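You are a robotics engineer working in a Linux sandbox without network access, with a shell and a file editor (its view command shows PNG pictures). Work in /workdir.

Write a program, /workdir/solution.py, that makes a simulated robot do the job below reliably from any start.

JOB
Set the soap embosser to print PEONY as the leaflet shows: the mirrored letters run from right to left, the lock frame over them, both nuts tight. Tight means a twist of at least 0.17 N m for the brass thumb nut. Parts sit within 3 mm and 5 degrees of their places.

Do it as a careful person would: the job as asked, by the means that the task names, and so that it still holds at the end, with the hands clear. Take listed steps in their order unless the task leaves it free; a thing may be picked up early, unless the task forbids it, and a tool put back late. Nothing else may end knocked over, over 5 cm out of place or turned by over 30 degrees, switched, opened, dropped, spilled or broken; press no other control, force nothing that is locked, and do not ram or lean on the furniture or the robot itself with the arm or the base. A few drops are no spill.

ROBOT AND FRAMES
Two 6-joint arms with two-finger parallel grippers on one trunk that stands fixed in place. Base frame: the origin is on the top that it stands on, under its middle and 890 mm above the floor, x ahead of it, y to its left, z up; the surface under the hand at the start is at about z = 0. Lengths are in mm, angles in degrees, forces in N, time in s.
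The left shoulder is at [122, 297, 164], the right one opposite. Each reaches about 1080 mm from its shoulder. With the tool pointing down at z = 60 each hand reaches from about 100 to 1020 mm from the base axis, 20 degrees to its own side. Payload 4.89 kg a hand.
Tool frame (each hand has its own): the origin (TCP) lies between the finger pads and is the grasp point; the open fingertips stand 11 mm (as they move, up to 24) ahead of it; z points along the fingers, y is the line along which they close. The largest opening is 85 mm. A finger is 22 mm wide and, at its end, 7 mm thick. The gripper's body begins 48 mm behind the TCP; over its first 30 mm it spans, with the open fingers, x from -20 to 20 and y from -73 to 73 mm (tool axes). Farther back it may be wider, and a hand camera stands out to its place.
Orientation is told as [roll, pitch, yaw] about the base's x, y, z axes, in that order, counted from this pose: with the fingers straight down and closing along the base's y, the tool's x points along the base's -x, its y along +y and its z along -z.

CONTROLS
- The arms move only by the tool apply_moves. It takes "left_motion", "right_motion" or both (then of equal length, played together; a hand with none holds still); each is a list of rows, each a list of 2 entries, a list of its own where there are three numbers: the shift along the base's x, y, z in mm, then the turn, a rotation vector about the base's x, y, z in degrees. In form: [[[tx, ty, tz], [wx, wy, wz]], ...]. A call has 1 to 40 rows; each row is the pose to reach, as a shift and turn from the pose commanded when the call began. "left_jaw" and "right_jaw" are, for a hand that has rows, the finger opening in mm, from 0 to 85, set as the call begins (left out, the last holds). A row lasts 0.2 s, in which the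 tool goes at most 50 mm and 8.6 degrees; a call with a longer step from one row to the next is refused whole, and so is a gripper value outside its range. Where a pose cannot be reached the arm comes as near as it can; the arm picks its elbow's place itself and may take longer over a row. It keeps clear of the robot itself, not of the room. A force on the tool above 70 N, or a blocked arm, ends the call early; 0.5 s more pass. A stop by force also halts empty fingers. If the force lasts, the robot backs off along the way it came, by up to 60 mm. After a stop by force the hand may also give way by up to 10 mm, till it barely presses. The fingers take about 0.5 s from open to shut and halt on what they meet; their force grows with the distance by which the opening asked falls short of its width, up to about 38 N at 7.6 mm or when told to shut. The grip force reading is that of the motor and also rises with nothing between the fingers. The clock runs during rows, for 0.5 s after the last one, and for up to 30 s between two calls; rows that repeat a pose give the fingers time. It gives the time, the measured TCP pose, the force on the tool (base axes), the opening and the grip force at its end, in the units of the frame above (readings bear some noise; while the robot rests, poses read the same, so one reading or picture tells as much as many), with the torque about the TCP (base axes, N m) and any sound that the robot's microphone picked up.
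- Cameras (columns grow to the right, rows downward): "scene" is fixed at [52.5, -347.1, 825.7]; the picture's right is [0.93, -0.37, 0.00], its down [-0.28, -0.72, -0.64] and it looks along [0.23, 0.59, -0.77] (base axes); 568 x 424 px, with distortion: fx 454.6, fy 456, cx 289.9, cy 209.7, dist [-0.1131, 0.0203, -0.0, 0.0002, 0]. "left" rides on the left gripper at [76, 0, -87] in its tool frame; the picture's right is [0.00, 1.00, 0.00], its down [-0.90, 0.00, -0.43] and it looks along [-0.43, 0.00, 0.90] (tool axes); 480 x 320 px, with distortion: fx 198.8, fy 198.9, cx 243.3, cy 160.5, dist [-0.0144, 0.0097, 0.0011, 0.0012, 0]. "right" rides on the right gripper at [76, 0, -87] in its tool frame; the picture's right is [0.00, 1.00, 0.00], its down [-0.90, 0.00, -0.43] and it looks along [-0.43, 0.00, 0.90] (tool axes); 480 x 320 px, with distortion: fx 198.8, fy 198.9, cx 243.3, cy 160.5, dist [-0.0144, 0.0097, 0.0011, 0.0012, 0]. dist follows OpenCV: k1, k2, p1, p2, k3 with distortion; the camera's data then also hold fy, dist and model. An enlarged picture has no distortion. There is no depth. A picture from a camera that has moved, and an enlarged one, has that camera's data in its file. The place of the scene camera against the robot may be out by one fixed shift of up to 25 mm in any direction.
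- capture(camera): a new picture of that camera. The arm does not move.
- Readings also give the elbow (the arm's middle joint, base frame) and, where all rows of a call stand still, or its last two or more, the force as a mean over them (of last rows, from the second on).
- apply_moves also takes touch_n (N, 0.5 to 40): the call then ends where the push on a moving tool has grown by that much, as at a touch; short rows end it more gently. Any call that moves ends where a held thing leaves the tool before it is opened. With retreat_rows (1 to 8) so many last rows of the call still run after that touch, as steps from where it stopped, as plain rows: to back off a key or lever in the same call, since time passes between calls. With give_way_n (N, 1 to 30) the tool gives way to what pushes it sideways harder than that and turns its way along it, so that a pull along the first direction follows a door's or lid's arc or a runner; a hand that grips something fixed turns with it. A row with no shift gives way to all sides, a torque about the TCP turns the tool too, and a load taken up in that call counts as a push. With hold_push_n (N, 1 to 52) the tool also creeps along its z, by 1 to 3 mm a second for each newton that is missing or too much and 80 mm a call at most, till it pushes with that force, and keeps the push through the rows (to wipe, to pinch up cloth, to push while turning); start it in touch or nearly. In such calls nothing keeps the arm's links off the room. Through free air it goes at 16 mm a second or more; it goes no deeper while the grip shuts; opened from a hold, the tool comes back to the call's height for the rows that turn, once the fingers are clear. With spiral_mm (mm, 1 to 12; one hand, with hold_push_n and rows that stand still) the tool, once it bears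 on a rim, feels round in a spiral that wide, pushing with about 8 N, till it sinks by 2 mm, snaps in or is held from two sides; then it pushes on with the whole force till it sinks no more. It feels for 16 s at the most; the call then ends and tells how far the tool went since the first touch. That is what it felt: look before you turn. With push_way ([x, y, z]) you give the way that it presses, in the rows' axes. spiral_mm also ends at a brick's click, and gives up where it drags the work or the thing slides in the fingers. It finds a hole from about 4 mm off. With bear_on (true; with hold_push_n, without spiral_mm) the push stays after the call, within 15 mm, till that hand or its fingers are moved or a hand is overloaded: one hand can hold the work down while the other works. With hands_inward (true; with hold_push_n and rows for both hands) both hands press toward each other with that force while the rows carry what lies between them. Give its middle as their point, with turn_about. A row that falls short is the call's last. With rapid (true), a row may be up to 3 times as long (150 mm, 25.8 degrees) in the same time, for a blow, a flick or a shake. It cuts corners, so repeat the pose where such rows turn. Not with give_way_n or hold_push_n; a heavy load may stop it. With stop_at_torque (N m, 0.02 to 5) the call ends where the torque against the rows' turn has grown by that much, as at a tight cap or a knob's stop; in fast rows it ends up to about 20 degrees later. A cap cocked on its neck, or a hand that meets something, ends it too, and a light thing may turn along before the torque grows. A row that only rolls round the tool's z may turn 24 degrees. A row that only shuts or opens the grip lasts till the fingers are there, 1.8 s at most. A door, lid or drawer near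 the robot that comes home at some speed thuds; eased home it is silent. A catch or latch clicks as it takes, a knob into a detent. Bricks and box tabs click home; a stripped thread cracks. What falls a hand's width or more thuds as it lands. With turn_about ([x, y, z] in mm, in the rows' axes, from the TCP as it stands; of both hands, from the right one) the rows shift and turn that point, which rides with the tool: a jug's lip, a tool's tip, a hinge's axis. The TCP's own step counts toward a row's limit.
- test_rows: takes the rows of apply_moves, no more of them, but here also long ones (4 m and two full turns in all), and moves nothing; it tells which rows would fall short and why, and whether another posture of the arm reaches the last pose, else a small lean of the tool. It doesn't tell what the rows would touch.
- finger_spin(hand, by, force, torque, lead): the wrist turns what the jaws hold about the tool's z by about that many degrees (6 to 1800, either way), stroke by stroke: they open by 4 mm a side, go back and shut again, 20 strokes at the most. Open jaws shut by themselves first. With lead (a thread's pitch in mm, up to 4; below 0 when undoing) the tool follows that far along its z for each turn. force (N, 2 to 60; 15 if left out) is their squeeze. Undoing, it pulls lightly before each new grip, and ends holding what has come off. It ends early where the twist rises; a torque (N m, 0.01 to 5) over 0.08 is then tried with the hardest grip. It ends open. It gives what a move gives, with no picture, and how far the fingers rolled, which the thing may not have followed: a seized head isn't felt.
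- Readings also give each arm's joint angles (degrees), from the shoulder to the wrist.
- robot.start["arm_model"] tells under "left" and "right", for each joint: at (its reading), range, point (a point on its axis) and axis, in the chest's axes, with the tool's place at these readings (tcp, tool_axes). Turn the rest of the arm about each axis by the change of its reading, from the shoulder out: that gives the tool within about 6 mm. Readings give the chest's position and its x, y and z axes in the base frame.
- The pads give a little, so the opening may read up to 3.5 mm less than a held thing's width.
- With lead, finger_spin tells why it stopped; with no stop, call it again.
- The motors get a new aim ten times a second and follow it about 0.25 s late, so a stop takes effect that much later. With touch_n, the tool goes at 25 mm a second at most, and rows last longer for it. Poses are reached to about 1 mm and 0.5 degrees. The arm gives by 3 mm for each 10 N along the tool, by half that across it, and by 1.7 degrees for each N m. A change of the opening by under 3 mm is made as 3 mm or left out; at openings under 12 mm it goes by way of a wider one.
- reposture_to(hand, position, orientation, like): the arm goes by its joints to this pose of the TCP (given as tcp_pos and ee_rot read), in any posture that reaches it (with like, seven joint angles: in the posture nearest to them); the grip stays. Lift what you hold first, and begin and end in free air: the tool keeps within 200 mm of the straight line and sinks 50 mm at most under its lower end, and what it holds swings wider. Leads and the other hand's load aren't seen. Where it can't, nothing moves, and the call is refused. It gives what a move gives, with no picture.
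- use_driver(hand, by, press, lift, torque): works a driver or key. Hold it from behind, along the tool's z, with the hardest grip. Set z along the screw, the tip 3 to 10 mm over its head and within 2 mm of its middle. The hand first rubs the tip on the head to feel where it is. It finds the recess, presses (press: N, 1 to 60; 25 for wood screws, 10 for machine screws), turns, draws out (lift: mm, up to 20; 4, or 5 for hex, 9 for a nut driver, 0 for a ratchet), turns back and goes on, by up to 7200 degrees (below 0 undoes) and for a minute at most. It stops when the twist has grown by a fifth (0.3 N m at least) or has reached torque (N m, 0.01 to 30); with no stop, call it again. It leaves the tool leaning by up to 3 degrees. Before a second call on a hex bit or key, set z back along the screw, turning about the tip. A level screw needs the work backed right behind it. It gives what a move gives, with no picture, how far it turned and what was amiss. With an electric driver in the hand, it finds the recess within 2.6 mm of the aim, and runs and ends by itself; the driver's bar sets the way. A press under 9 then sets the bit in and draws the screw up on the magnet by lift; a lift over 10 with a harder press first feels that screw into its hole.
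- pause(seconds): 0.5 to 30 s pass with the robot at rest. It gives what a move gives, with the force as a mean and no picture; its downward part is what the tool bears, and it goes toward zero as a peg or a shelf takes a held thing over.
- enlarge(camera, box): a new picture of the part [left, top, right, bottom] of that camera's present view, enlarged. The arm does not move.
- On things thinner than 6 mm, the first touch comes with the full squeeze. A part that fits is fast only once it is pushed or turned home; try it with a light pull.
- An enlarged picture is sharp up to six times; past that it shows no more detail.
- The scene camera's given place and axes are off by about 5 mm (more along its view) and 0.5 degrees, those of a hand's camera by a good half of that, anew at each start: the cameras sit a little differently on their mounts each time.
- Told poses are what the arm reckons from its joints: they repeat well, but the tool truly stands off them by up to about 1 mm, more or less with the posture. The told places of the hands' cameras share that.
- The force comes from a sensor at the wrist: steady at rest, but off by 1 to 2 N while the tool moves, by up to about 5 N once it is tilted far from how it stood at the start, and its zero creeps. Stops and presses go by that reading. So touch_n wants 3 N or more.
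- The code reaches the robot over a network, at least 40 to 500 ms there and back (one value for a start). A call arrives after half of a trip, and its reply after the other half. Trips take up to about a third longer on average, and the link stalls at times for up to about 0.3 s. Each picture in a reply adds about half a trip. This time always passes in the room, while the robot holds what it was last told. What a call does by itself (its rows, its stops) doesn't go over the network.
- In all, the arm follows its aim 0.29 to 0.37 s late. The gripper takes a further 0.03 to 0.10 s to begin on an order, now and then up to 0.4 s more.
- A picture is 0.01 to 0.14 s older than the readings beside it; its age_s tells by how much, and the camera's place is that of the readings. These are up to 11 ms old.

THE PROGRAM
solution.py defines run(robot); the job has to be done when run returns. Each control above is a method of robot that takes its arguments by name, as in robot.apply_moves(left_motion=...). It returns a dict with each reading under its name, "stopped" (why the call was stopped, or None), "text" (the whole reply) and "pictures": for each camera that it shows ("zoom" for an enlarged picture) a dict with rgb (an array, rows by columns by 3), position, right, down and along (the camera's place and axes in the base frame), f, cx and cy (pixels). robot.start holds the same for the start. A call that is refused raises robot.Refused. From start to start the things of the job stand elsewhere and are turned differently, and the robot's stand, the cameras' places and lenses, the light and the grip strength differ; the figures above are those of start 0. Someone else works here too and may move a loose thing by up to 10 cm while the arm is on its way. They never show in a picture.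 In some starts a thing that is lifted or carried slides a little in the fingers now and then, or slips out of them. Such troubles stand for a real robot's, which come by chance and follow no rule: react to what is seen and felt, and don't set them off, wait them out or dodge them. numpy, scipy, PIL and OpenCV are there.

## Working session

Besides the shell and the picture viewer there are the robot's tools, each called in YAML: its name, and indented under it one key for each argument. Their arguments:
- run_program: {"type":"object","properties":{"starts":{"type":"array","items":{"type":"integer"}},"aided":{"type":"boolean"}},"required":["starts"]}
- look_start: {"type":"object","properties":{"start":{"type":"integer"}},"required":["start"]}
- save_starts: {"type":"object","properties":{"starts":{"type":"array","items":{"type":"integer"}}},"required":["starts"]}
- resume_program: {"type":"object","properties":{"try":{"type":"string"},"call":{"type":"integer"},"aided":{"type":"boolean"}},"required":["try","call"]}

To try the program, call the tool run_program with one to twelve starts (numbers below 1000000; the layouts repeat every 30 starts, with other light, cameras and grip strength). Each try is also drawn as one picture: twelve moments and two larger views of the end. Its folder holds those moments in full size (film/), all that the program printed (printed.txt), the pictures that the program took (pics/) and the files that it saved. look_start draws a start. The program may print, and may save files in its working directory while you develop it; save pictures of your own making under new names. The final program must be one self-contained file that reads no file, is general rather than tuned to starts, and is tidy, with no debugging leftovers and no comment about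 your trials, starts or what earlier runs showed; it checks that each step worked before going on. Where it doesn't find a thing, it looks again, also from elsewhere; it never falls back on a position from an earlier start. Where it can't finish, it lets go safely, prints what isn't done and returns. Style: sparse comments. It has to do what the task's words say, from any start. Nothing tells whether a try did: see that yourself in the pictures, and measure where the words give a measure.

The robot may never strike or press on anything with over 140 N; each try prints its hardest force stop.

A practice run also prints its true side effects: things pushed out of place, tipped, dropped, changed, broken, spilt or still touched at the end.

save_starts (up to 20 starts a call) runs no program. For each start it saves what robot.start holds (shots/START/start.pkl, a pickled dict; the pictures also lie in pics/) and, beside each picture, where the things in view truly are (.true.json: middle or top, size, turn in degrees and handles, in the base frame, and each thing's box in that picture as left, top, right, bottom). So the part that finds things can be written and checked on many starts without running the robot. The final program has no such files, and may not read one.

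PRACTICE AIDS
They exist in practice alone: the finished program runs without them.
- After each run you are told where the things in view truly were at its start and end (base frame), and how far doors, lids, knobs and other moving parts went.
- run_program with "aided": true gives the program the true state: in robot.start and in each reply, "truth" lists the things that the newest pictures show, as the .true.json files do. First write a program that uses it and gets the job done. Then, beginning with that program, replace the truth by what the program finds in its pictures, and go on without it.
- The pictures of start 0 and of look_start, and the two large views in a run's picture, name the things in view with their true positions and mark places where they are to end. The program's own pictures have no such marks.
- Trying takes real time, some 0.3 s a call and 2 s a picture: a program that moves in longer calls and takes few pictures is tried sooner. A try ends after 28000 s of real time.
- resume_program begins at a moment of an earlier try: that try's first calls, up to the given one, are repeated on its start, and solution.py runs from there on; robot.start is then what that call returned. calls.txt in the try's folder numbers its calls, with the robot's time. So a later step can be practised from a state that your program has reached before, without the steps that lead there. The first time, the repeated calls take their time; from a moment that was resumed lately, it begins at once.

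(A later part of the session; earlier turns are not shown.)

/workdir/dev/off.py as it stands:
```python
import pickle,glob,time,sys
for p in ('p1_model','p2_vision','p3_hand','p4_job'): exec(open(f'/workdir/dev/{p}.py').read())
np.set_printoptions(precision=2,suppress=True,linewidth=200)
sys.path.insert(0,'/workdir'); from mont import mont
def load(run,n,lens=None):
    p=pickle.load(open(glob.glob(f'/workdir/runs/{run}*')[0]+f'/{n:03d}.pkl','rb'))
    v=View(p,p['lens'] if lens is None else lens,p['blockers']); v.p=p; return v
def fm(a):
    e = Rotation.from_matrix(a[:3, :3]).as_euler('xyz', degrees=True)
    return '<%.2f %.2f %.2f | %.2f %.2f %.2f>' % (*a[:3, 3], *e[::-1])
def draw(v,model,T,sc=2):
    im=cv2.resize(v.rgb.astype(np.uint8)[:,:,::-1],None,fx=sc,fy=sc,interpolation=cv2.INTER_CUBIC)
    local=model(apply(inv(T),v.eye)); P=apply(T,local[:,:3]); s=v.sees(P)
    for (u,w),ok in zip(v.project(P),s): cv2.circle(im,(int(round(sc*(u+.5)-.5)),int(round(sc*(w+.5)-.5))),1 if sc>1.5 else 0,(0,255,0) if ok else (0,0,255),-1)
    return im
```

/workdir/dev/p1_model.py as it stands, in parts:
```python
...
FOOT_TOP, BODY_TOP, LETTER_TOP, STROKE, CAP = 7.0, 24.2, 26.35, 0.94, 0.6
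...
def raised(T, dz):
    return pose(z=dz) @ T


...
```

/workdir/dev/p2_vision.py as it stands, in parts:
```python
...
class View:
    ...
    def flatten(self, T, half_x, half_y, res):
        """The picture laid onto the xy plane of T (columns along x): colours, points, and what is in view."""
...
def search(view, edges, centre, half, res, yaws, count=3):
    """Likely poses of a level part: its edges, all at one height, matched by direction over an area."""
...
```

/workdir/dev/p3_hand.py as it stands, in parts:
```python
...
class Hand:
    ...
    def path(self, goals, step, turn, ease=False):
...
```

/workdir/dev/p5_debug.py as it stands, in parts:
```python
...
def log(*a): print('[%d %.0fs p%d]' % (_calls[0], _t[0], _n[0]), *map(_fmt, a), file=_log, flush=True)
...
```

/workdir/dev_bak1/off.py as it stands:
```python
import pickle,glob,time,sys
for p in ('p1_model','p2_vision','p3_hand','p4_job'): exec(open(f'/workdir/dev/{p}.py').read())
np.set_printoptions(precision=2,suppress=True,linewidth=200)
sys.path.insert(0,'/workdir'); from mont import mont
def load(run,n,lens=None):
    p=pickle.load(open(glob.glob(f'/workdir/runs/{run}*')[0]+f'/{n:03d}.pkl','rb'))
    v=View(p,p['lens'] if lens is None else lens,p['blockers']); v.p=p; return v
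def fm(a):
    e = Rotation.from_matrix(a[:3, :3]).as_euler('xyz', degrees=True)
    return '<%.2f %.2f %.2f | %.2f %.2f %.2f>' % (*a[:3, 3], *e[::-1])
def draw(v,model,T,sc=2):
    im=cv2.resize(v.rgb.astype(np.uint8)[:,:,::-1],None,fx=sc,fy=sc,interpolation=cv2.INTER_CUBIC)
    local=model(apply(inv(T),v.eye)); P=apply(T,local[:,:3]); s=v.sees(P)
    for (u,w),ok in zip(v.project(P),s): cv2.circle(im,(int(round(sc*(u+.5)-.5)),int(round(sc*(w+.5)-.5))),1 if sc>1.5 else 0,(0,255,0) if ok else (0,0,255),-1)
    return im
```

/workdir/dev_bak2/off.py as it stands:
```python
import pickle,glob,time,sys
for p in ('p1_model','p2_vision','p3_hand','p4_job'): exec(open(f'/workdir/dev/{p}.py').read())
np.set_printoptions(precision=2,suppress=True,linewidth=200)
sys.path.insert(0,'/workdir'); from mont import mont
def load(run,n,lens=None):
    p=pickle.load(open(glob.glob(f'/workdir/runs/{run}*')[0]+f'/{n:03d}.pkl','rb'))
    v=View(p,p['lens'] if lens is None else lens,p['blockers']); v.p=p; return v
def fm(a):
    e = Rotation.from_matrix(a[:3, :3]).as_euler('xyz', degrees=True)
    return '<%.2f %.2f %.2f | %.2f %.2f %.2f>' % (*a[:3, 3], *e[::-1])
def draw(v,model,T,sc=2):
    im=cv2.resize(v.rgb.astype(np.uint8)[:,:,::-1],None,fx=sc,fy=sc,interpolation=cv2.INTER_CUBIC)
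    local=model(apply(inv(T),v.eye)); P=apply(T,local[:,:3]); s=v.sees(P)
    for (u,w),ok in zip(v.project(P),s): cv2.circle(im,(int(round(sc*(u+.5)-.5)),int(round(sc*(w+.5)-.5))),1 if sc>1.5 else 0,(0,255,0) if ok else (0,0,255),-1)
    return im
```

run_program:
  starts: [5,6,7,8,9,10]
  aided: true

```text
start 5: the program ran to its end; ended at 331 s after 129 calls; force stops 0; side effects: none; picture: runs/030_start5/film.png
truly, at the start (base frame, mm): embosser base middle [311.0, 97.0, 18.0], turned -95.0 degrees; letter p block middle [351.0, 268.0, 21.0], turned -90.0 degrees; letter e block middle [268.0, 362.0, 21.0], turned -92.0 degrees; letter o block middle [271.0, 266.0, 21.0], turned -90.0 degrees; letter n block middle [328.0, 411.0, 21.0], turned -142.0 degrees; letter y block middle [360.0, 312.0, 21.0], turned -10.0 degrees; lock frame middle [355.0, -199.0, 19.0], turned -95.0 degrees; brass thumb nut middle [262.0, -231.0, 16.0], turned -95.0 degrees; soap loaf middle [579.0, -111.0, 49.0], turned 14.0 degrees; soap loaf middle [608.0, -204.0, 49.0], turned 14.0 degrees; soap embosser leaflet middle [576.0, 226.0, 133.0], turned -95.0 degrees; lock frame board middle [315.0, -196.0, 8.0], turned -95.0 degrees; letter t block middle [348.0, 364.0, 21.0], turned -92.0 degrees; sponge middle [550.0, 780.0, 16.0]; letter board middle [309.0, 339.0, 4.0], turned -88.0 degrees
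truly, at the end (base frame, mm): embosser base middle [311.0, 97.0, 18.0], turned -95.0 degrees; letter p block middle [306.0, 73.0, 27.0], turned -91.0 degrees; letter e block middle [268.0, 362.0, 21.0], turned -92.0 degrees; letter o block middle [271.0, 266.0, 21.0], turned -90.0 degrees; letter n block middle [328.0, 411.0, 21.0], turned -142.0 degrees; letter y block middle [360.0, 312.0, 21.0], turned -10.0 degrees; lock frame middle [355.0, -199.0, 19.0], turned -95.0 degrees; brass thumb nut middle [272.0, -129.0, 16.0], turned -78.0 degrees; brass thumb nut middle [262.0, -231.0, 16.0], turned -95.0 degrees
While setting the letter P: dropped on purpose
While setting the letter P: it is not where it was
While setting the letter P: it is not where it was
While setting the letter P: it is not where it was
While setting the letter P: it is not where it was
While setting the letter P: it is not where it was
While setting the letter P: it is not where it was
Not done: setting the letter P; setting the letter E; setting the letter O; setting the letter N; setting the letter Y; laying the lock frame; starting the nut at the P end; starting the nut at the Y end; tightening the nut at the P end; tightening the nut at the Y end

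start 6: the program ran to its end; ended at 605 s after 193 calls; force stops 0; side effects: none; picture: runs/030_start6/film.png
truly, at the start (base frame, mm): embosser base middle [290.0, 40.0, 18.0], turned -80.0 degrees; letter p block middle [354.0, 229.0, 21.0], turned -84.0 degrees; letter e block middle [292.0, 370.0, 21.0], turned -15.0 degrees; letter o block middle [275.0, 217.0, 21.0], turned -84.0 degrees; letter n block middle [333.0, 371.0, 21.0], turned -79.0 degrees; letter y block middle [349.0, 291.0, 21.0], turned 96.0 degrees; lock frame middle [362.0, -252.0, 19.0], turned -85.0 degrees; brass thumb nut middle [276.0, -205.0, 16.0], turned -27.0 degrees; brass thumb nut middle [321.0, -321.0, 16.0], turned -169.0 degrees; soap embosser leaflet middle [555.0, 173.0, 133.0], turned -92.0 degrees; soap loaf middle [579.0, -161.0, 49.0], turned 14.0 degrees; letter t block middle [340.0, 324.0, 21.0], turned -86.0 degrees; soap loaf middle [608.0, -254.0, 49.0], turned 14.0 degrees; letter board middle [304.0, 294.0, 4.0], turned -82.0 degrees; letter l block middle [268.0, 265.0, 21.0], turned -80.0 degrees; letter m block middle [254.0, 360.0, 21.0], turned -79.0 degrees
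truly, at the end (base frame, mm): embosser base middle [290.0, 40.0, 18.0], turned -80.0 degrees; letter p block middle [296.0, 6.0, 27.0], turned -80.0 degrees; letter e block middle [296.0, 22.0, 32.0], turned -73.0 degrees; letter o block middle [275.0, 217.0, 21.0], turned -84.0 degrees; letter n block middle [333.0, 371.0, 21.0], turned -79.0 degrees; letter y block middle [349.0, 291.0, 21.0], turned 96.0 degrees; lock frame middle [362.0, -252.0, 19.0], turned -85.0 degrees; brass thumb nut middle [276.0, -205.0, 16.0], turned -27.0 degrees; brass thumb nut middle [321.0, -321.0, 16.0], turned -169.0 degrees; letter m block middle [254.0, 360.0, 21.0], turned -79.0 degrees; wire drying rack middle [254.0, 556.0, 11.0], turned -89.0 degrees; letter t block middle [340.0, 324.0, 21.0], turned -86.0 degrees; letter board middle [304.0, 294.0, 4.0], turned -82.0 degrees; letter l block middle [268.0, 265.0, 21.0], turned -80.0 degrees; soap embosser leaflet middle [555.0, 173.0, 133.0], turned -92.0 degrees; sponge middle [550.0, 730.0, 16.0]
truly, parts that move: soap box flap turns from 0 (shut) to 135 (open) degrees: 135 at the start, 135 to 135 on the way, 135 at the end
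While setting the letter E: dropped on purpose
While setting the letter E: it is not where it was
While setting the letter E: it is not where it was
While setting the letter E: row 1 steps farther than a row can; nothing moved
While setting the letter E: row 1 steps farther than a row can; nothing moved
While setting the letter E: row 1 steps farther than a row can; nothing moved
While setting the letter E: row 1 steps farther than a row can; nothing moved
While clearing the hands: row 1 steps farther than a row can; nothing moved
Not done: setting the letter E; setting the letter O; setting the letter N; setting the letter Y; laying the lock frame; starting the nut at the P end; starting the nut at the Y end; tightening the nut at the P end; tightening the nut at the Y end

start 7: the program ran to its end; ended at 491 s after 128 calls; force stops 0; side effects: none; picture: runs/030_start7/film.png
truly, at the start (base frame, mm): embosser base middle [269.0, -48.0, 18.0], turned -154.0 degrees; letter p block middle [333.0, 169.0, 21.0], turned 19.0 degrees; letter e block middle [278.0, 201.0, 21.0], turned -88.0 degrees; letter o block middle [263.0, 134.0, 21.0], turned 99.0 degrees; letter n block middle [361.0, 273.0, 21.0], turned -132.0 degrees; letter y block middle [316.0, 275.0, 21.0], turned 140.0 degrees; lock frame middle [314.0, -344.0, 19.0], turned -87.0 degrees; brass thumb nut middle [245.0, -325.0, 16.0], turned 5.0 degrees; brass thumb nut middle [261.0, -394.0, 16.0], turned -20.0 degrees; soap loaf middle [608.0, -354.0, 49.0], turned 14.0 degrees; soap loaf middle [579.0, -261.0, 49.0], turned 14.0 degrees; soap embosser leaflet middle [585.0, 42.0, 133.0], turned -95.0 degrees; scrap tub middle [650.0, -590.0, 40.0], turned -87.0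 degrees; soap crumb middle [620.0, -595.0, 6.0], turned 150.0 degrees; letter t block middle [345.0, 219.0, 21.0], turned -94.0 degrees; lock frame board middle [274.0, -346.0, 8.0], turned -87.0 degrees
truly, at the end (base frame, mm): embosser base middle [269.0, -48.0, 18.0], turned -154.0 degrees; letter p block middle [292.0, 36.0, 7.0], turned 118.0 degrees; letter e block middle [278.0, 201.0, 21.0], turned -88.0 degrees; letter o block middle [263.0, 134.0, 21.0], turned 99.0 degrees; letter n block middle [361.0, 273.0, 21.0], turned -132.0 degrees; letter y block middle [316.0, 275.0, 21.0], turned 140.0 degrees; lock frame middle [314.0, -344.0, 19.0], turned -87.0 degrees; brass thumb nut middle [245.0, -325.0, 16.0], turned 5.0 degrees; brass thumb nut middle [261.0, -394.0, 16.0], turned -20.0 degrees
truly, parts that move: soap box flap turns from 0 (shut) to 135 (open) degrees: 135 at the start, 135 to 135 on the way, 135 at the end
While setting the letter P: dropped on purpose
While setting the letter P: it is not where it was
While setting the letter P: it is not where it was
While setting the letter P: it is not where it was
While setting the letter P: it is not where it was
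While setting the letter P: it is not where it was
While setting the letter P: it is not where it was
Not done: setting the letter P; setting the letter E; setting the letter O; setting the letter N; setting the letter Y; laying the lock frame; starting the nut at the P end; starting the nut at the Y end; tightening the nut at the P end; tightening the nut at the Y end

start 8: the program ran to its end; ended at 522 s after 309 calls; force stops 0; side effects: none; picture: runs/030_start8/film.png
truly, at the start (base frame, mm): embosser base middle [295.0, 55.0, 18.0], turned 110.0 degrees; letter p block middle [349.0, 216.0, 21.0], turned -98.0 degrees; letter e block middle [314.0, 256.0, 21.0], turned -15.0 degrees; letter o block middle [249.0, 228.0, 21.0], turned 119.0 degrees; letter n block middle [297.0, 313.0, 21.0], turned 102.0 degrees; letter y block middle [354.0, 264.0, 21.0], turned -94.0 degrees; lock frame middle [357.0, -230.0, 19.0], turned -91.0 degrees; brass thumb nut middle [287.0, -177.0, 16.0], turned -122.0 degrees; brass thumb nut middle [276.0, -295.0, 16.0], turned -34.0 degrees; soap embosser leaflet middle [565.0, 150.0, 133.0], turned -90.0 degrees; soap loaf middle [579.0, -161.0, 49.0], turned 14.0 degrees; soap loaf middle [608.0, -254.0, 49.0], turned 14.0 degrees; letter t block middle [358.0, 311.0, 21.0], turned -100.0 degrees; letter board middle [316.0, 291.0, 4.0], turned -96.0 degrees; letter l block middle [274.0, 272.0, 21.0], turned -94.0 degrees; lock frame board middle [317.0, -230.0, 8.0], turned -91.0 degrees
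truly, at the end (base frame, mm): embosser base middle [295.0, 55.0, 18.0], turned 110.0 degrees; letter p block middle [307.0, 24.0, 27.0], turned -70.0 degrees; letter e block middle [301.0, 39.0, 27.0], turned -69.0 degrees; letter o block middle [295.0, 56.0, 27.0], turned 110.0 degrees; letter n block middle [289.0, 71.0, 27.0], turned -70.0 degrees; letter y block middle [283.0, 87.0, 27.0], turned -70.0 degrees; lock frame middle [251.0, -23.0, 4.0], turned 110.0 degrees; brass thumb nut middle [288.0, -177.0, 16.0], turned -122.0 degrees; brass thumb nut middle [276.0, -295.0, 16.0], turned -34.0 degrees
While setting the letter O: dropped on purpose
While setting the letter N: it is not where it was
While setting the letter Y: dropped on purpose
While setting the letter Y: the fingers met something on the way down
While laying the lock frame: dropped on purpose
While laying the lock frame: the fingers met something on the way down
While laying the lock frame: it is out of reach
While laying the lock frame: the fingers met something on the way down
While laying the lock frame: it is out of reach
While laying the lock frame: the fingers met something on the way down
While laying the lock frame: it is out of reach
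Not done: laying the lock frame; starting the nut at the P end; starting the nut at the Y end; tightening the nut at the P end; tightening the nut at the Y end

start 9: the program ran to its end; ended at 1286 s after 435 calls; force stops 0; side effects: none; picture: runs/030_start9/film.png
truly, at the start (base frame, mm): embosser base middle [256.0, 40.0, 18.0], turned -105.0 degrees; letter p block middle [344.0, 232.0, 21.0], turned -90.0 degrees; letter e block middle [297.0, 316.0, 21.0], turned 2.0 degrees; letter o block middle [264.0, 229.0, 21.0], turned -90.0 degrees; letter n block middle [250.0, 338.0, 21.0], turned -174.0 degrees; letter y block middle [359.0, 295.0, 21.0], turned -118.0 degrees; lock frame middle [361.0, -258.0, 19.0], turned -87.0 degrees; brass thumb nut middle [265.0, -329.0, 16.0], turned -114.0 degrees; soap loaf middle [579.0, -161.0, 49.0], turned 14.0 degrees; soap loaf middle [608.0, -254.0, 49.0], turned 14.0 degrees; soap embosser leaflet middle [574.0, 176.0, 133.0], turned -99.0 degrees; lock frame board middle [321.0, -260.0, 8.0], turned -87.0 degrees; letter t block middle [340.0, 328.0, 21.0], turned -92.0 degrees; letter board middle [301.0, 303.0, 4.0], turned -88.0 degrees; scrap tub middle [650.0, -490.0, 40.0], turned -87.0 degrees; letter l block middle [262.0, 277.0, 21.0], turned -86.0 degrees
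truly, at the end (base frame, mm): embosser base middle [256.0, 40.0, 18.0], turned -105.0 degrees; letter p block middle [248.0, 8.0, 27.0], turned -105.0 degrees; letter e block middle [251.0, 24.0, 27.0], turned -105.0 degrees; lock frame middle [361.0, -258.0, 19.0], turned -87.0 degrees; brass thumb nut middle [269.0, -223.0, 16.0], turned -87.0 degrees; brass thumb nut middle [265.0, -329.0, 16.0], turned -114.0 degrees; letter m block middle [259.0, 373.0, 21.0], turned -85.0 degrees; wire drying rack middle [254.0, 556.0, 11.0], turned -89.0 degrees; letter t block middle [340.0, 328.0, 21.0], turned -92.0 degrees; letter board middle [301.0, 303.0, 4.0], turned -88.0 degrees; letter l block middle [262.0, 277.0, 21.0], turned -86.0 degrees; soap embosser leaflet middle [574.0, 176.0, 133.0], turned -99.0 degrees; sponge middle [550.0, 730.0, 16.0]
While setting the letter P: dropped on purpose
While setting the letter O: dropped on purpose
While setting the letter O: it is not where it was
While setting the letter O: it is not where it was
While setting the letter Y: dropped on purpose
While setting the letter Y: it is not where it was
While setting the letter Y: it is not where it was
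While setting the letter Y: it is not where it was
While setting the letter Y: it is not where it was
While setting the letter Y: row 1 steps farther than a row can; nothing moved
While setting the letter Y: it is not where it was
While clearing the hands: row 1 steps farther than a row can; nothing moved
Not done: setting the letter Y; laying the lock frame; starting the nut at the P end; starting the nut at the Y end; tightening the nut at the P end; tightening the nut at the Y end

start 10: the program ran to its end; ended at 1020 s after 313 calls; force stops 0; side effects: none; picture: runs/030_start10/film.png
truly, at the start (base frame, mm): embosser base middle [263.0, 21.0, 18.0], turned -127.0 degrees; letter p block middle [308.0, 228.0, 21.0], turned 25.0 degrees; letter e block middle [297.0, 267.0, 21.0], turned -97.0 degrees; letter o block middle [250.0, 219.0, 21.0], turned -93.0 degrees; letter n block middle [300.0, 341.0, 21.0], turned -4.0 degrees; letter y block middle [346.0, 273.0, 21.0], turned -56.0 degrees; lock frame middle [346.0, -267.0, 19.0], turned -90.0 degrees; brass thumb nut middle [256.0, -226.0, 16.0], turned -90.0 degrees; brass thumb nut middle [256.0, -287.0, 16.0], turned 119.0 degrees; soap loaf middle [608.0, -254.0, 49.0], turned 14.0 degrees; soap loaf middle [579.0, -161.0, 49.0], turned 14.0 degrees; soap embosser leaflet middle [567.0, 168.0, 133.0], turned -84.0 degrees; scrap tub middle [650.0, -490.0, 40.0], turned -87.0 degrees; soap crumb middle [631.0, -465.0, 6.0], turned 70.0 degrees; soap crumb middle [620.0, -495.0, 6.0], turned 150.0 degrees; soap box flap middle [554.0, -648.0, 117.0], turned to 135.0 degrees (shut 0.0, open 135.0)
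truly, at the end (base frame, mm): embosser base middle [263.0, 21.0, 18.0], turned -127.0 degrees; letter p block middle [243.0, -6.0, 27.0], turned -127.0 degrees; letter e block middle [260.0, 123.0, 7.0], turned -169.0 degrees; letter o block middle [250.0, 219.0, 21.0], turned -93.0 degrees; letter n block middle [300.0, 341.0, 21.0], turned -4.0 degrees; letter y block middle [346.0, 273.0, 21.0], turned -56.0 degrees; lock frame middle [346.0, -267.0, 19.0], turned -90.0 degrees; brass thumb nut middle [256.0, -226.0, 16.0], turned -90.0 degrees; brass thumb nut middle [256.0, -287.0, 16.0], turned 119.0 degrees
truly, parts that move: soap box flap turns from 0 (shut) to 135 (open) degrees: 135 at the start, 135 to 135 on the way, 135 at the end
While setting the letter P: dropped on purpose
While setting the letter E: dropped on purpose
While setting the letter E: it is not where it was
While setting the letter E: it is not where it was
While setting the letter E: the fingers met something on the way down
While setting the letter E: it is out of reach
While setting the letter E: it is not where it was
While setting the letter E: it is not where it was
Not done: setting the letter E; setting the letter O; setting the letter N; setting the letter Y; laying the lock frame; starting the nut at the P end; starting the nut at the Y end; tightening the nut at the P end; tightening the nut at the Y end
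```

```bash
cd /workdir; cat > dev/lg.sh <<'E'
#!/bin/bash
# usage: lg.sh run from-pattern nlines [exclude]
grep -vE "spots|at grasp|held |   read|sight_base|truth in hand|lowered|STATE${4:+|$4}" /workdir/runs/$1*/log.txt | grep -A$3 -m1 -E "$2" | sed -E 's/identify letter /id /; s/identify nut at the . end/id nut/; s/(\.[0-9])[0-9]([ >])/\1\2/g; s/ -?0\.0 -?0\.0>/>/g; s/^\[([0-9]+) [0-9]+s /[\1 /' | grep -vE "id .* 0\.[0-4][0-9]? ?(vetoed)?$" | cut -c1-140
E
chmod +x dev/lg.sh; for s in 5 6 7; do echo == $s; dev/lg.sh 030_start$s DROP 22; done
```

```text
== 5
[38 p15] DROP letter P <34.8 7.0 49.9 | 0.0 -0.3 0.1>
[40 p16]    TRUTH letter p block [24. -2. 27.] 90 [20.0, 34.0]
[40 p16] TROUBLE dropped on purpose
[47 p21] id P 1 <304.8 73.8 19.9 | -42.3> 0.6 
[47 p21] id P 2 <312.3 94.4 20.0 | 177.4> 0.8 
[47 p21] id P 3 <311.3 95.7 8.0 | 85.3> 0.7 
[49 p22] grip right 2.3 <324.5 93.8 51.9 | 177.4 -25.0 0.0> <212.0 -24.1 35.8 | 90.0 60.0 -0.0>
[51 p23] hover <303.2 112.8 0.0 | 2.0> 0.71
[53 p24] hover <303.3 106.2 20.0 | 87.3> 0.62
[53 p24] TROUBLE it is not where it was
[61 p29] id P 1 <307.3 71.2 19.9 | 137.2> 0.5 
[61 p29] id P 2 <309.9 96.5 7.9 | -6.1> 0.8 
[61 p29] id P 3 <312.4 96.8 7.9 | 84.6> 0.7 
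[62 p30] grip right 0.4 <311.1 83.7 45.6 | 84.6 -25.0 0.0> <214.0 16.2 37.1 | 90.0 60.0 -0.0>
[64 p31] hover <310.3 88.8 7.9 | 84.4> 0.55
[64 p31] TROUBLE it is not where it was
[72 p36] id P 1 <313.7 113.3 -0.0 | -5.7> 0.7 
[72 p36] id P 2 <310.5 96.0 19.9 | -5.6> 0.9 
[72 p36] id P 3 <313.7 111.0 8.0 | -89.1> 0.7 
[73 p37] grip right 0.3 <298.6 114.8 27.4 | -5.7 -25.0 0.0> <214.0 -5.3 38.9 | 90.0 60.0 -0.0>
== 6
[62 p22] DROP letter E <13.2 7.2 49.1 | 2.5 -0.2 0.3>
[64 p23]    TRUTH letter e block [20.  3. 32.] 17 [15.0, 49.0]
[64 p23] TROUBLE dropped on purpose
[71 p28] id E 0 <294.4 25.0 11.2 | -73.6 9.8 10.3> 0.69
[71 p28] id E 1 <287.5 38.9 -0.0 | 2.0> 0.5 
[71 p28] id E 2 <293.3 40.1 20.0 | -167.5> 0.7 
[71 p28] id E 3 <297.5 7.3 7.9 | -79.8> 0.8 
[72 p29] id E 2 <365.5 23.3 -0.0 | -97.3> 0.5 
[75 p32] id E 3 <327.0 -45.9 -0.0 | -79.5> 0.5 
== 7
[38 p15] DROP letter P <-25.2 -40.0 50.2 | 46.4 -0.3 0.1>
[40 p16]    TRUTH letter p block [-58. -65.   7.] 90 [0.0, 14.0]
[40 p16] TROUBLE dropped on purpose
[47 p21] id P 2 <258.6 -52.8 20.0 | -60.8> 0.7 
[47 p21] id P 3 <297.8 -32.6 -0.0 | 26.5> 0.7 
[48 p22] grip left 2.1 <286.1 -38.4 37.6 | 26.5 -25.0 0.0> <340.0 149.9 37.1 | 90.0 60.0 -0.0>
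[50 p23] hover <266.3 -49.8 7.9 | 26.4> 0.91
[52 p24] hover <236.9 -63.7 -0.0 | 26.6> 0.85
[54 p25] hover <244.7 -60.3 7.9 | 26.5> 0.52
[54 p25] TROUBLE it is not where it was
[62 p30] id P 2 <239.9 -63.0 8.0 | 113.0> 0.7 
[62 p30] id P 3 <241.8 -63.3 8.0 | 26.6> 0.7 
[63 p31] grip left 1.8 <230.1 -69.2 45.6 | 26.6 -25.0 0.0> <302.0 -173.6 37.1 | 90.0 60.0 -0.0>
[65 p32] hover <245.9 -60.1 7.9 | 26.7> 0.51
[65 p32] TROUBLE it is not where it was
[73 p37] id P 2 <284.2 -39.5 0.0 | 116.9> 0.8 
[73 p37] id P 3 <256.6 -56.6 8.0 | 26.3> 0.7 
```

```bash
cd /workdir && grep -l "left the tool\|slipped out" runs/*/log.txt runs/*/printed.txt 2>/dev/null | tr '\n' ' '; echo; for f in $(grep -l "slipped out" runs/*/log.txt); do echo $f; awk '/ grip /{g=$0} / held /{h=$0} /STOPPED.*left the tool/{st=$0} /TROUBLE.*slipped/{print "  ",substr(g,1,130); print "  ",substr(h,1,30); sub(/.*stopped in/,"",st); sub(/the held.*one/,"",st); print "  ",substr($0,1,18), st; st=""}' $f; done | sed -E 's/(\.[0-9])[0-9]/\1/g'; grep -c " held " runs/02[57]*/log.txt
```

```text
runs/017_start3/log.txt runs/023_start3/log.txt runs/025_start2/log.txt runs/027_start2/log.txt runs/017_start3/printed.txt runs/023_start3/printed.txt runs/025_start2/printed.txt runs/027_start2/printed.txt 
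runs/017_start3/log.txt
   [83 165s p31] grip left 0.0 <265.6 125.7 42.6 | -91.9 0.0 0.0> <265.8 -13.3 48.7 | -33.1 0.0 0.0>
   [91 181s p33] STOPPED apply_mo
   [91 181s p33] TROU  row 2 (left hand):  <266.0 126.2 84.5 | -91.9 0.0 0.2> 0.0
runs/023_start3/log.txt
   [26 335s p8] grip right 0.0 <296.6 -293.7 37.0 | -10.0 0.0 0.0> <333.9 -57.2 58.0 | 56.7 0.0 0.0>
   [34 346s p9] STOPPED apply_mov
   [34 346s p9] TROUB  row 1 (right hand):  <296.2 -293.9 79.4 | -12.6 0.3 0.4> 0.0
   [39 350s p12] grip right 0.0 <296.0 -292.7 37.0 | -10.0 0.0 -0.0> <333.9 -57.2 58.0 | 56.7 0.0 0.0>
   [47 362s p13] STOPPED apply_mo
   [47 362s p13] TROU  row 5 (right hand):  <298.6 -250.2 79.2 | 2.1 -0.2 -0.3> 0.0
runs/025_start2/log.txt
   [181 362s p63] grip right 0.3 <256.8 -218.0 37.0 | 15.0 -0.0 -0.0> <345.3 -66.1 58.0 | 38.9 0.0 0.0>
   [188 373s p64] STOPPED apply_m
   [188 373s p64] TRO  row 2 (right hand):  <255.9 -218.5 79.4 | 15.1 0.0 0.0> 0.0
runs/027_start2/log.txt
   [84 156s p29] grip left 0.7 <300.6 236.4 42.1 | 28.5 -0.0 0.0> <354.2 14.4 48.2 | -96.1 0.0 0.0>
   [92 174s p30] STOPPED apply_mo
   [92 174s p30] TROU  row 14 (left hand):  <329.7 119.5 84.1 | -37.2 -0.1 0.0> 0.0
   [99 178s p35] grip left 0.7 <319.7 150.8 34.1 | -20.1 -0.0 -0.0> <354.2 14.4 48.2 | -96.1 0.0 0.0>
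   [105 192s p36] held 18.8 <3.1
   [106 194s p36] TRO 
   [136 256s p49] grip right 1.0 <189.4 57.6 34.1 | 89.9 -0.0 -0.0> <354.2 14.4 48.2 | 83.8 0.0 0.0>
   [144 275s p50] STOPPED apply_m
   [144 275s p50] TRO  row 5 (right hand):  <308.4 77.5 83.7 | 84.4 -0.1 -0.0> 0.0
runs/025_start0/log.txt:1
runs/025_start1/log.txt:10
runs/025_start2/log.txt:13
runs/025_start4/log.txt:9
runs/027_start0/log.txt:9
runs/027_start2/log.txt:17
runs/027_start3/log.txt:10
```

```bash
cd /workdir && for s in 8 9 10; do echo == $s; dev/lg.sh 030_start$s DROP 2000 " id |identify|check_hold|SLID|grip |STOPPED" | head -42; done
```

```text
== 8
[84 p29] DROP letter O <-56.5 1.7 49.5 | 2.8 -0.3 0.2>
[86 p30]    TRUTH letter o block [-57.   3.  33.] 0 [20.0, 47.0]
[86 p30] TROUBLE dropped on purpose
[95 p36] hover <276.3 109.8 19.9 | -65.9> 0.98
[115 p40] gauge letter O <0.2 0.3 -0.0 | 0.3> 0.90
[121 p43] hover <297.0 312.2 8.0 | -77.8> 0.00
[121 p43] TROUBLE it is not where it was
[131 p49] hover <323.3 358.1 7.9 | 105.5> 0.98
[149 p53] gauge letter N <0.4 0.3 -0.1 | -0.3 -0.1 -0.1> 0.91
[155 p56] hover <353.2 262.3 7.9 | -93.3> 0.98
[161 p56] DROP letter Y <-104.6 48.3 49.8 | -8.6 0.0 -0.1>
[163 p57]    TRUTH letter y block [-105.   51.   13.] 0 [0.0, 27.0]
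[163 p57] TROUBLE dropped on purpose
[172 p63] hover <305.5 169.9 -0.0 | -72.4> 0.97
[174 p63] TROUBLE the fingers met something on the way down
[185 p70] hover <305.4 169.9 -0.1 | 17.4> 0.67
[193 p70] set down <290.1 225.0 7.6 | 90.1 -0.2 -0.1> 13.50
[202 p75] hover <290.8 223.4 7.9 | 0.8> 0.98
[219 p79] gauge letter Y <-0.1 0.1 -0.0 | -0.3> 0.90
[226 p82] hover <357.4 -230.0 15.1 | 89.1> 0.97
[232 p82] DROP lock frame <48.7 -17.5 49.9 | 23.5 -0.2 -0.1>
[234 p83]    TRUTH lock frame [ 57. -68.   4.] 0 [0.0, 8.0]
[234 p83] TROUBLE dropped on purpose
[244 p89] hover <251.2 -22.4 -0.0 | 109.9> 0.94
[246 p89] TROUBLE the fingers met something on the way down
[255 p95] TROUBLE it is out of reach
[263 p101] hover <251.3 -22.2 -0.0 | 109.9> 0.96
[265 p101] TROUBLE the fingers met something on the way down
[274 p107] TROUBLE it is out of reach
[282 p113] hover <251.3 -22.4 -0.0 | 109.9> 0.95
[284 p113] TROUBLE the fingers met something on the way down
[293 p119] TROUBLE it is out of reach
[295 p120] end, cpu 108.17
== 9
[38 p15] DROP letter P <11.8 -0.4 49.8 | 1.9 -0.2 0.2>
[40 p16]    TRUTH letter p block [19.  3. 27.] 90 [20.0, 34.0]
[40 p16] TROUBLE dropped on purpose
[50 p23] hover <255.2 19.9 20.0 | 57.6> 0.89
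[58 p23] set down <190.6 157.4 12.6 | -90.8 84.8 -0.5> 18.90
[68 p28] hover <191.0 148.5 0.0 | 89.1> 0.97
[75 p29] LOOSE <6.1 0.1 -34.2 | 0.4 0.7 0.2> 0.84
[88 p32] gauge letter P <0.0 0.4 0.0 | -0.0 0.0 0.1> 0.95
[94 p35] hover <297.2 314.0 8.0 | 1.3> 0.95
[115 p39] gauge letter E <0.7 -0.4 0.1 | 0.1> 0.79
[121 p42] hover <263.6 227.8 8.0 | -90.3> 0.98
[127 p42] DROP letter O <-36.8 -7.8 49.4 | 2.4 -0.1 0.3>
[129 p43]    TRUTH letter o block [-34. -12.  33.] 15 [17.0, 49.0]
[129 p43] TROUBLE dropped on purpose
[138 p49] hover <256.0 64.6 8.0 | -87.4> 0.41
[138 p49] TROUBLE it is not where it was
[148 p56] hover <270.7 69.7 7.9 | 162.9> 0.56
[148 p56] TROUBLE it is not where it was
[159 p63] hover <254.6 72.5 19.9 | 172.7> 0.85
[161 p64] hover <265.6 72.0 20.0 | 162.2> 0.74
[163 p65] hover <266.1 71.3 20.0 | 158.2> 0.83
[171 p65] set down <189.9 168.5 17.6 | -87.6 84.9 2.2> 13.60
[180 p70] hover <189.9 166.4 0.1 | 1.2> 0.97
[198 p74] gauge letter O <0.3 0.1 0.0 | 0.4 0.0 0.1> 0.92
[205 p77] hover <250.2 337.8 8.0 | -174.3> 0.98
[221 p81] gauge letter N <0.3 0.4 -0.2 | 0.0 -0.1 0.0> 0.97
[228 p84] hover <359.6 292.9 8.1 | -118.4> 0.98
[234 p84] DROP letter Y <-22.6 5.4 49.8 | -0.2 0.3 -0.0>
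[236 p85]    TRUTH letter y block [-31.   2.  32.] 35 [14.0, 50.0]
[236 p85] TROUBLE dropped on purpose
[246 p92] hover <239.0 49.3 19.9 | -16.1> 0.00
[246 p92] TROUBLE it is not where it was
[257 p99] hover <237.0 40.5 20.0 | -15.7> 0.00
[257 p99] TROUBLE it is not where it was
[290 p126] hover <345.8 -181.5 19.9 | 97.0> 0.49
[290 p126] TROUBLE it is not where it was
[371 p198] hover <280.5 453.9 7.9 | 90.6> 0.76
[373 p199] hover <260.7 481.2 20.0 | -86.9> 0.64
[373 p199] TROUBLE it is not where it was
[384 p206] hover <252.1 434.5 -0.0 | -173.5> 0.71
[399 p215] hover <263.6 449.6 8.0 | -78.6> 0.83
[401 p216] hover <264.8 429.9 0.0 | 88.3> 0.62
== 10
[38 p15] DROP letter P <-40.8 -27.0 49.6 | 42.4 -0.1 0.3>
[40 p16]    TRUTH letter p block [-25. -14.  27.] 90 [20.0, 34.0]
[40 p16] TROUBLE dropped on purpose
[50 p23] hover <266.5 53.2 20.0 | 95.9> 0.81
[58 p23] set down <192.2 158.4 12.4 | -90.3 85.0 -0.5> 18.80
[68 p28] hover <191.8 151.9 0.0 | 89.9> 0.97
[86 p32] gauge letter P <0.3 0.2 0.1 | 0.2> 0.94
[92 p35] hover <296.4 267.7 8.0 | -97.1> 0.96
[94 p36] hover <296.6 268.1 8.0 | -97.1> 0.96
[100 p36] DROP letter E <-45.8 -38.7 49.6 | 8.3 0.0 0.1>
[102 p37]    TRUTH letter e block [-79. -63.   7.] 90 [0.0, 14.0]
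[102 p37] TROUBLE dropped on purpose
[117 p49] hover <256.3 15.5 0.0 | -126.8> 0.57
[117 p49] TROUBLE it is not where it was
[128 p56] hover <265.1 40.4 -0.0 | -36.8> 0.78
[130 p57] hover <262.7 22.5 20.0 | 143.1> 0.84
[132 p58] hover <261.0 22.2 -0.0 | 143.4> 0.00
[132 p58] TROUBLE it is not where it was
[143 p66] hover <246.2 0.8 7.8 | 53.1> 0.90
[145 p67] hover <253.1 10.1 7.9 | 52.9> 0.81
[147 p68] hover <250.1 6.9 -0.0 | 52.8> 0.79
[149 p68] TROUBLE the fingers met something on the way down
[233 p141] TROUBLE it is out of reach
[279 p183] hover <360.8 -71.1 8.0 | -95.4> 0.00
[279 p183] TROUBLE it is not where it was
[289 p190] hover <364.4 -60.2 8.0 | 9.4> 0.00
[289 p190] TROUBLE it is not where it was
[293 p191] end, cpu 665.53
```

```bash
cd /workdir && grep -n "TROUBLE\|hover\| grip " runs/030_start6/log.txt | tail -8 | cut -c1-200; tail -12 runs/030_start6/calls.txt | cut -c1-150; python - <<'E'
import pickle,glob
exec(open('/workdir/dev/off.py').read())
for run in ('030_start6','030_start9'):
    fs=sorted(glob.glob(f'/workdir/runs/{run}/*.pkl'))
    for f in fs[-9:]:
        p=pickle.load(open(f,'rb')); print(f[-7:],p['hand'],fm(p['T']))
E
grep -n "TROUBLE\|hover\| grip " runs/030_start9/log.txt | tail -6 | cut -c1-200
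```

```text
30:[64 147s p23] TROUBLE dropped on purpose
259:[146 481s p96] grip left 2.99 <277.29 459.14 39.97 | -84.13 -25.00 0.00> <344.00 222.18 35.85 | -90.00 60.00 0.00>
260:[148 538s p97] hover <280.05 449.09 0.01 | 91.73 0.00 -0.00> 0.74
261:[150 545s p98] hover <245.49 462.19 8.00 | -178.37 0.00 0.00> 0.52
262:[150 545s p98] TROUBLE it is not where it was
272:[161 582s p105] grip right 6.16 <275.78 449.16 31.97 | 89.00 -25.00 -0.00> <344.00 228.18 35.85 | -90.00 60.00 0.00>
273:[163 591s p106] hover <276.87 457.99 8.02 | 87.86 0.00 0.00> 0.00
274:[163 591s p106] TROUBLE it is not where it was
177 592.3 s enlarge
178 593.6 s apply_moves
179 595.1 s apply_moves
180 596.2 s apply_moves
181 596.9 s enlarge
182 598.4 s apply_moves
183 599.0 s enlarge
184 600.5 s apply_moves
185 601.2 s enlarge
186 602.7 s apply_moves
187 603.3 s enlarge
188 604.8 s apply_moves
103.pkl left <371.00 448.10 170.20 | 0.30 25.20 0.30>
104.pkl left <371.00 448.10 170.20 | 0.30 25.20 0.30>
105.pkl left <371.00 448.10 170.20 | 0.30 25.20 0.30>
106.pkl right <275.70 459.50 63.90 | 89.30 0.00 0.10>
107.pkl right <275.70 459.50 63.90 | 89.30 0.00 0.10>
108.pkl right <275.40 458.10 119.90 | 89.30 -0.30 0.00>
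109.pkl right <275.30 456.80 129.20 | 89.30 -0.60 -0.00>
110.pkl right <274.60 454.90 137.70 | 89.30 -0.60 -0.10>
111.pkl right <274.90 454.60 145.90 | 89.30 -1.10 0.20>
209.pkl left <371.50 442.20 169.40 | 0.30 25.10 0.20>
210.pkl left <371.50 442.20 169.40 | 0.30 25.10 0.20>
211.pkl left <371.50 442.20 169.40 | 0.30 25.10 0.20>
212.pkl left <371.50 442.20 169.40 | 0.30 25.10 0.20>
213.pkl left <371.50 442.20 169.40 | 0.30 25.10 0.20>
214.pkl left <371.50 442.20 169.40 | 0.30 25.10 0.20>
215.pkl right <261.80 457.00 64.80 | 84.00 -0.20 0.30>
216.pkl right <263.40 451.50 71.80 | -78.50 0.10 -0.10>
217.pkl right <263.40 451.50 71.80 | -78.50 0.10 -0.10>
478:[382 1180s p205] grip left 2.18 <264.69 455.77 39.96 | -91.47 -25.00 -0.00> <338.00 262.18 35.85 | -90.00 60.00 0.00>
479:[384 1202s p206] hover <252.18 434.54 -0.01 | -173.57 0.00 0.00> 0.71
493:[397 1260s p214] grip right 4.60 <260.45 446.68 31.96 | 84.07 -25.00 0.00> <342.00 262.18 35.85 | -90.00 60.00 0.00>
494:[399 1270s p215] hover <263.68 449.68 8.03 | -78.69 0.00 -0.00> 0.83
495:[401 1279s p216] hover <264.82 429.93 0.02 | 88.33 -0.00 0.00> 0.62
496:[401 1279s p216] TROUBLE it is not where it was
```

```bash
cd /workdir && cat > /tmp/a.py <<'E'
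exec(open('/workdir/dev/off.py').read())
import re,os
def chroma(c): return np.log(c[...,[0,2]]+3)-np.log(c[...,1:2]+3)
for run in sorted(glob.glob('/workdir/runs/0[23][0-9]_start*')):
    if not re.search('027|030',run): continue
    L=open(run+'/log.txt').read(); r=os.path.basename(run); grey={}
    for m in re.finditer(r'p(\d+)\] calibrated (\w+)',L):
        n=int(m[1]); cs=[]
        for k in range(n-4,n+1):
            v=load(r,k); f,p,s=v.flatten(raised(v.p['fit'],20),95,30,2.0); cs.append(np.median(f[s],0))
        grey[m[2]]=np.median(cs,0); 
    out={}
    for m in re.finditer(r'p(\d+)\] hover <[^>]*> (0\.9\d)',L):
        v=load(r,int(m[1]))
        if v.p['gap']>30 or v.p['asked'][3]<26.3: continue
        T=v.p['fit']; f,p,s=v.flatten(raised(T,BODY_TOP),6,9,0.5); px=f[s]; px=px[px[:,1]>np.percentile(px[:,1],60)]
        out.setdefault(v.p['hand'],[]).append(np.r_[chroma(np.median(px,0))-chroma(grey[v.p['hand']]),np.median(px,0)[1]/grey[v.p['hand']][1]])
    print(r,*[f"{h} grey{chroma(grey[h])} cream{np.min(o,0)}..{np.max(o,0)}" for h,o in out.items()])
v=load('029',43); print('rack/table',chroma(np.median(v.rgb.reshape(-1,3),0)))
v=load('029',68); print('board',chroma(np.median(v.rgb.reshape(-1,3),0)),'block',chroma(v.rgb[150:170,230:250].mean((0,1))))
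v=load('029',8); print('table',chroma(v.rgb[20:60,20:150].mean((0,1))),'block',chroma(v.rgb[150:170,230:250].mean((0,1))))
v=load('029',84); print('base',chroma(v.rgb[30:40,350:360].mean((0,1))),'frame',chroma(v.rgb[230:250,85:110].mean((0,1))))
E
python /tmp/a.py
```

```text
027_start0 left grey[-0.07  0.04] cream[ 0.08 -0.19  1.76]..[ 0.11 -0.15  2.24] right grey[-0.04  0.02] cream[ 0.1 -0.2  1.6]..[ 0.11 -0.17  1.71]
027_start2 left grey[-0.09  0.08] cream[ 0.1  -0.21  1.23]..[ 0.12 -0.17  1.92] right grey[-0.    0.03] cream[ 0.1  -0.16  0.88]..[ 0.1  -0.16  0.88]
027_start3 left grey[-0.05  0.05] cream[ 0.1  -0.18  1.36]..[ 0.11 -0.17  1.8 ] right grey[-0.08  0.06] cream[ 0.11 -0.19  1.61]..[ 0.11 -0.19  1.61]
030_start10 left grey[-0.04  0.05] cream[ 0.09 -0.19  1.37]..[ 0.11 -0.17  2.31]
030_start5 left grey[0.03 0.03] cream[ 0.1  -0.19  1.59]..[ 0.1  -0.19  1.59]
030_start6 left grey[-0.03  0.07] cream[ 0.09 -0.16  1.79]..[ 0.09 -0.16  1.79] right grey[-0.03  0.11] cream[ 0.1  -0.19  1.62]..[ 0.1  -0.19  1.62]
030_start7 left grey[-0.04  0.05] cream[ 0.09 -0.17  2.  ]..[ 0.09 -0.17  2.  ]
030_start8 left grey[-0.05  0.06] cream[ 0.09 -0.18  1.7 ]..[ 0.1  -0.16  2.17]
030_start9 left grey[-0.04  0.04] cream[ 0.1  -0.19  1.51]..[ 0.11 -0.17  2.25] right grey[-0.08  0.08] cream[ 0.12 -0.19  1.43]..[ 0.12 -0.19  1.43]
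rack/table [ 0.08 -0.05]
board [ 0.29 -0.23] block [ 0.1  -0.16]
table [ 0.07 -0.04] block [ 0.09 -0.15]
base [-0.04  0.04] frame [ 0.01 -0.  ]
```

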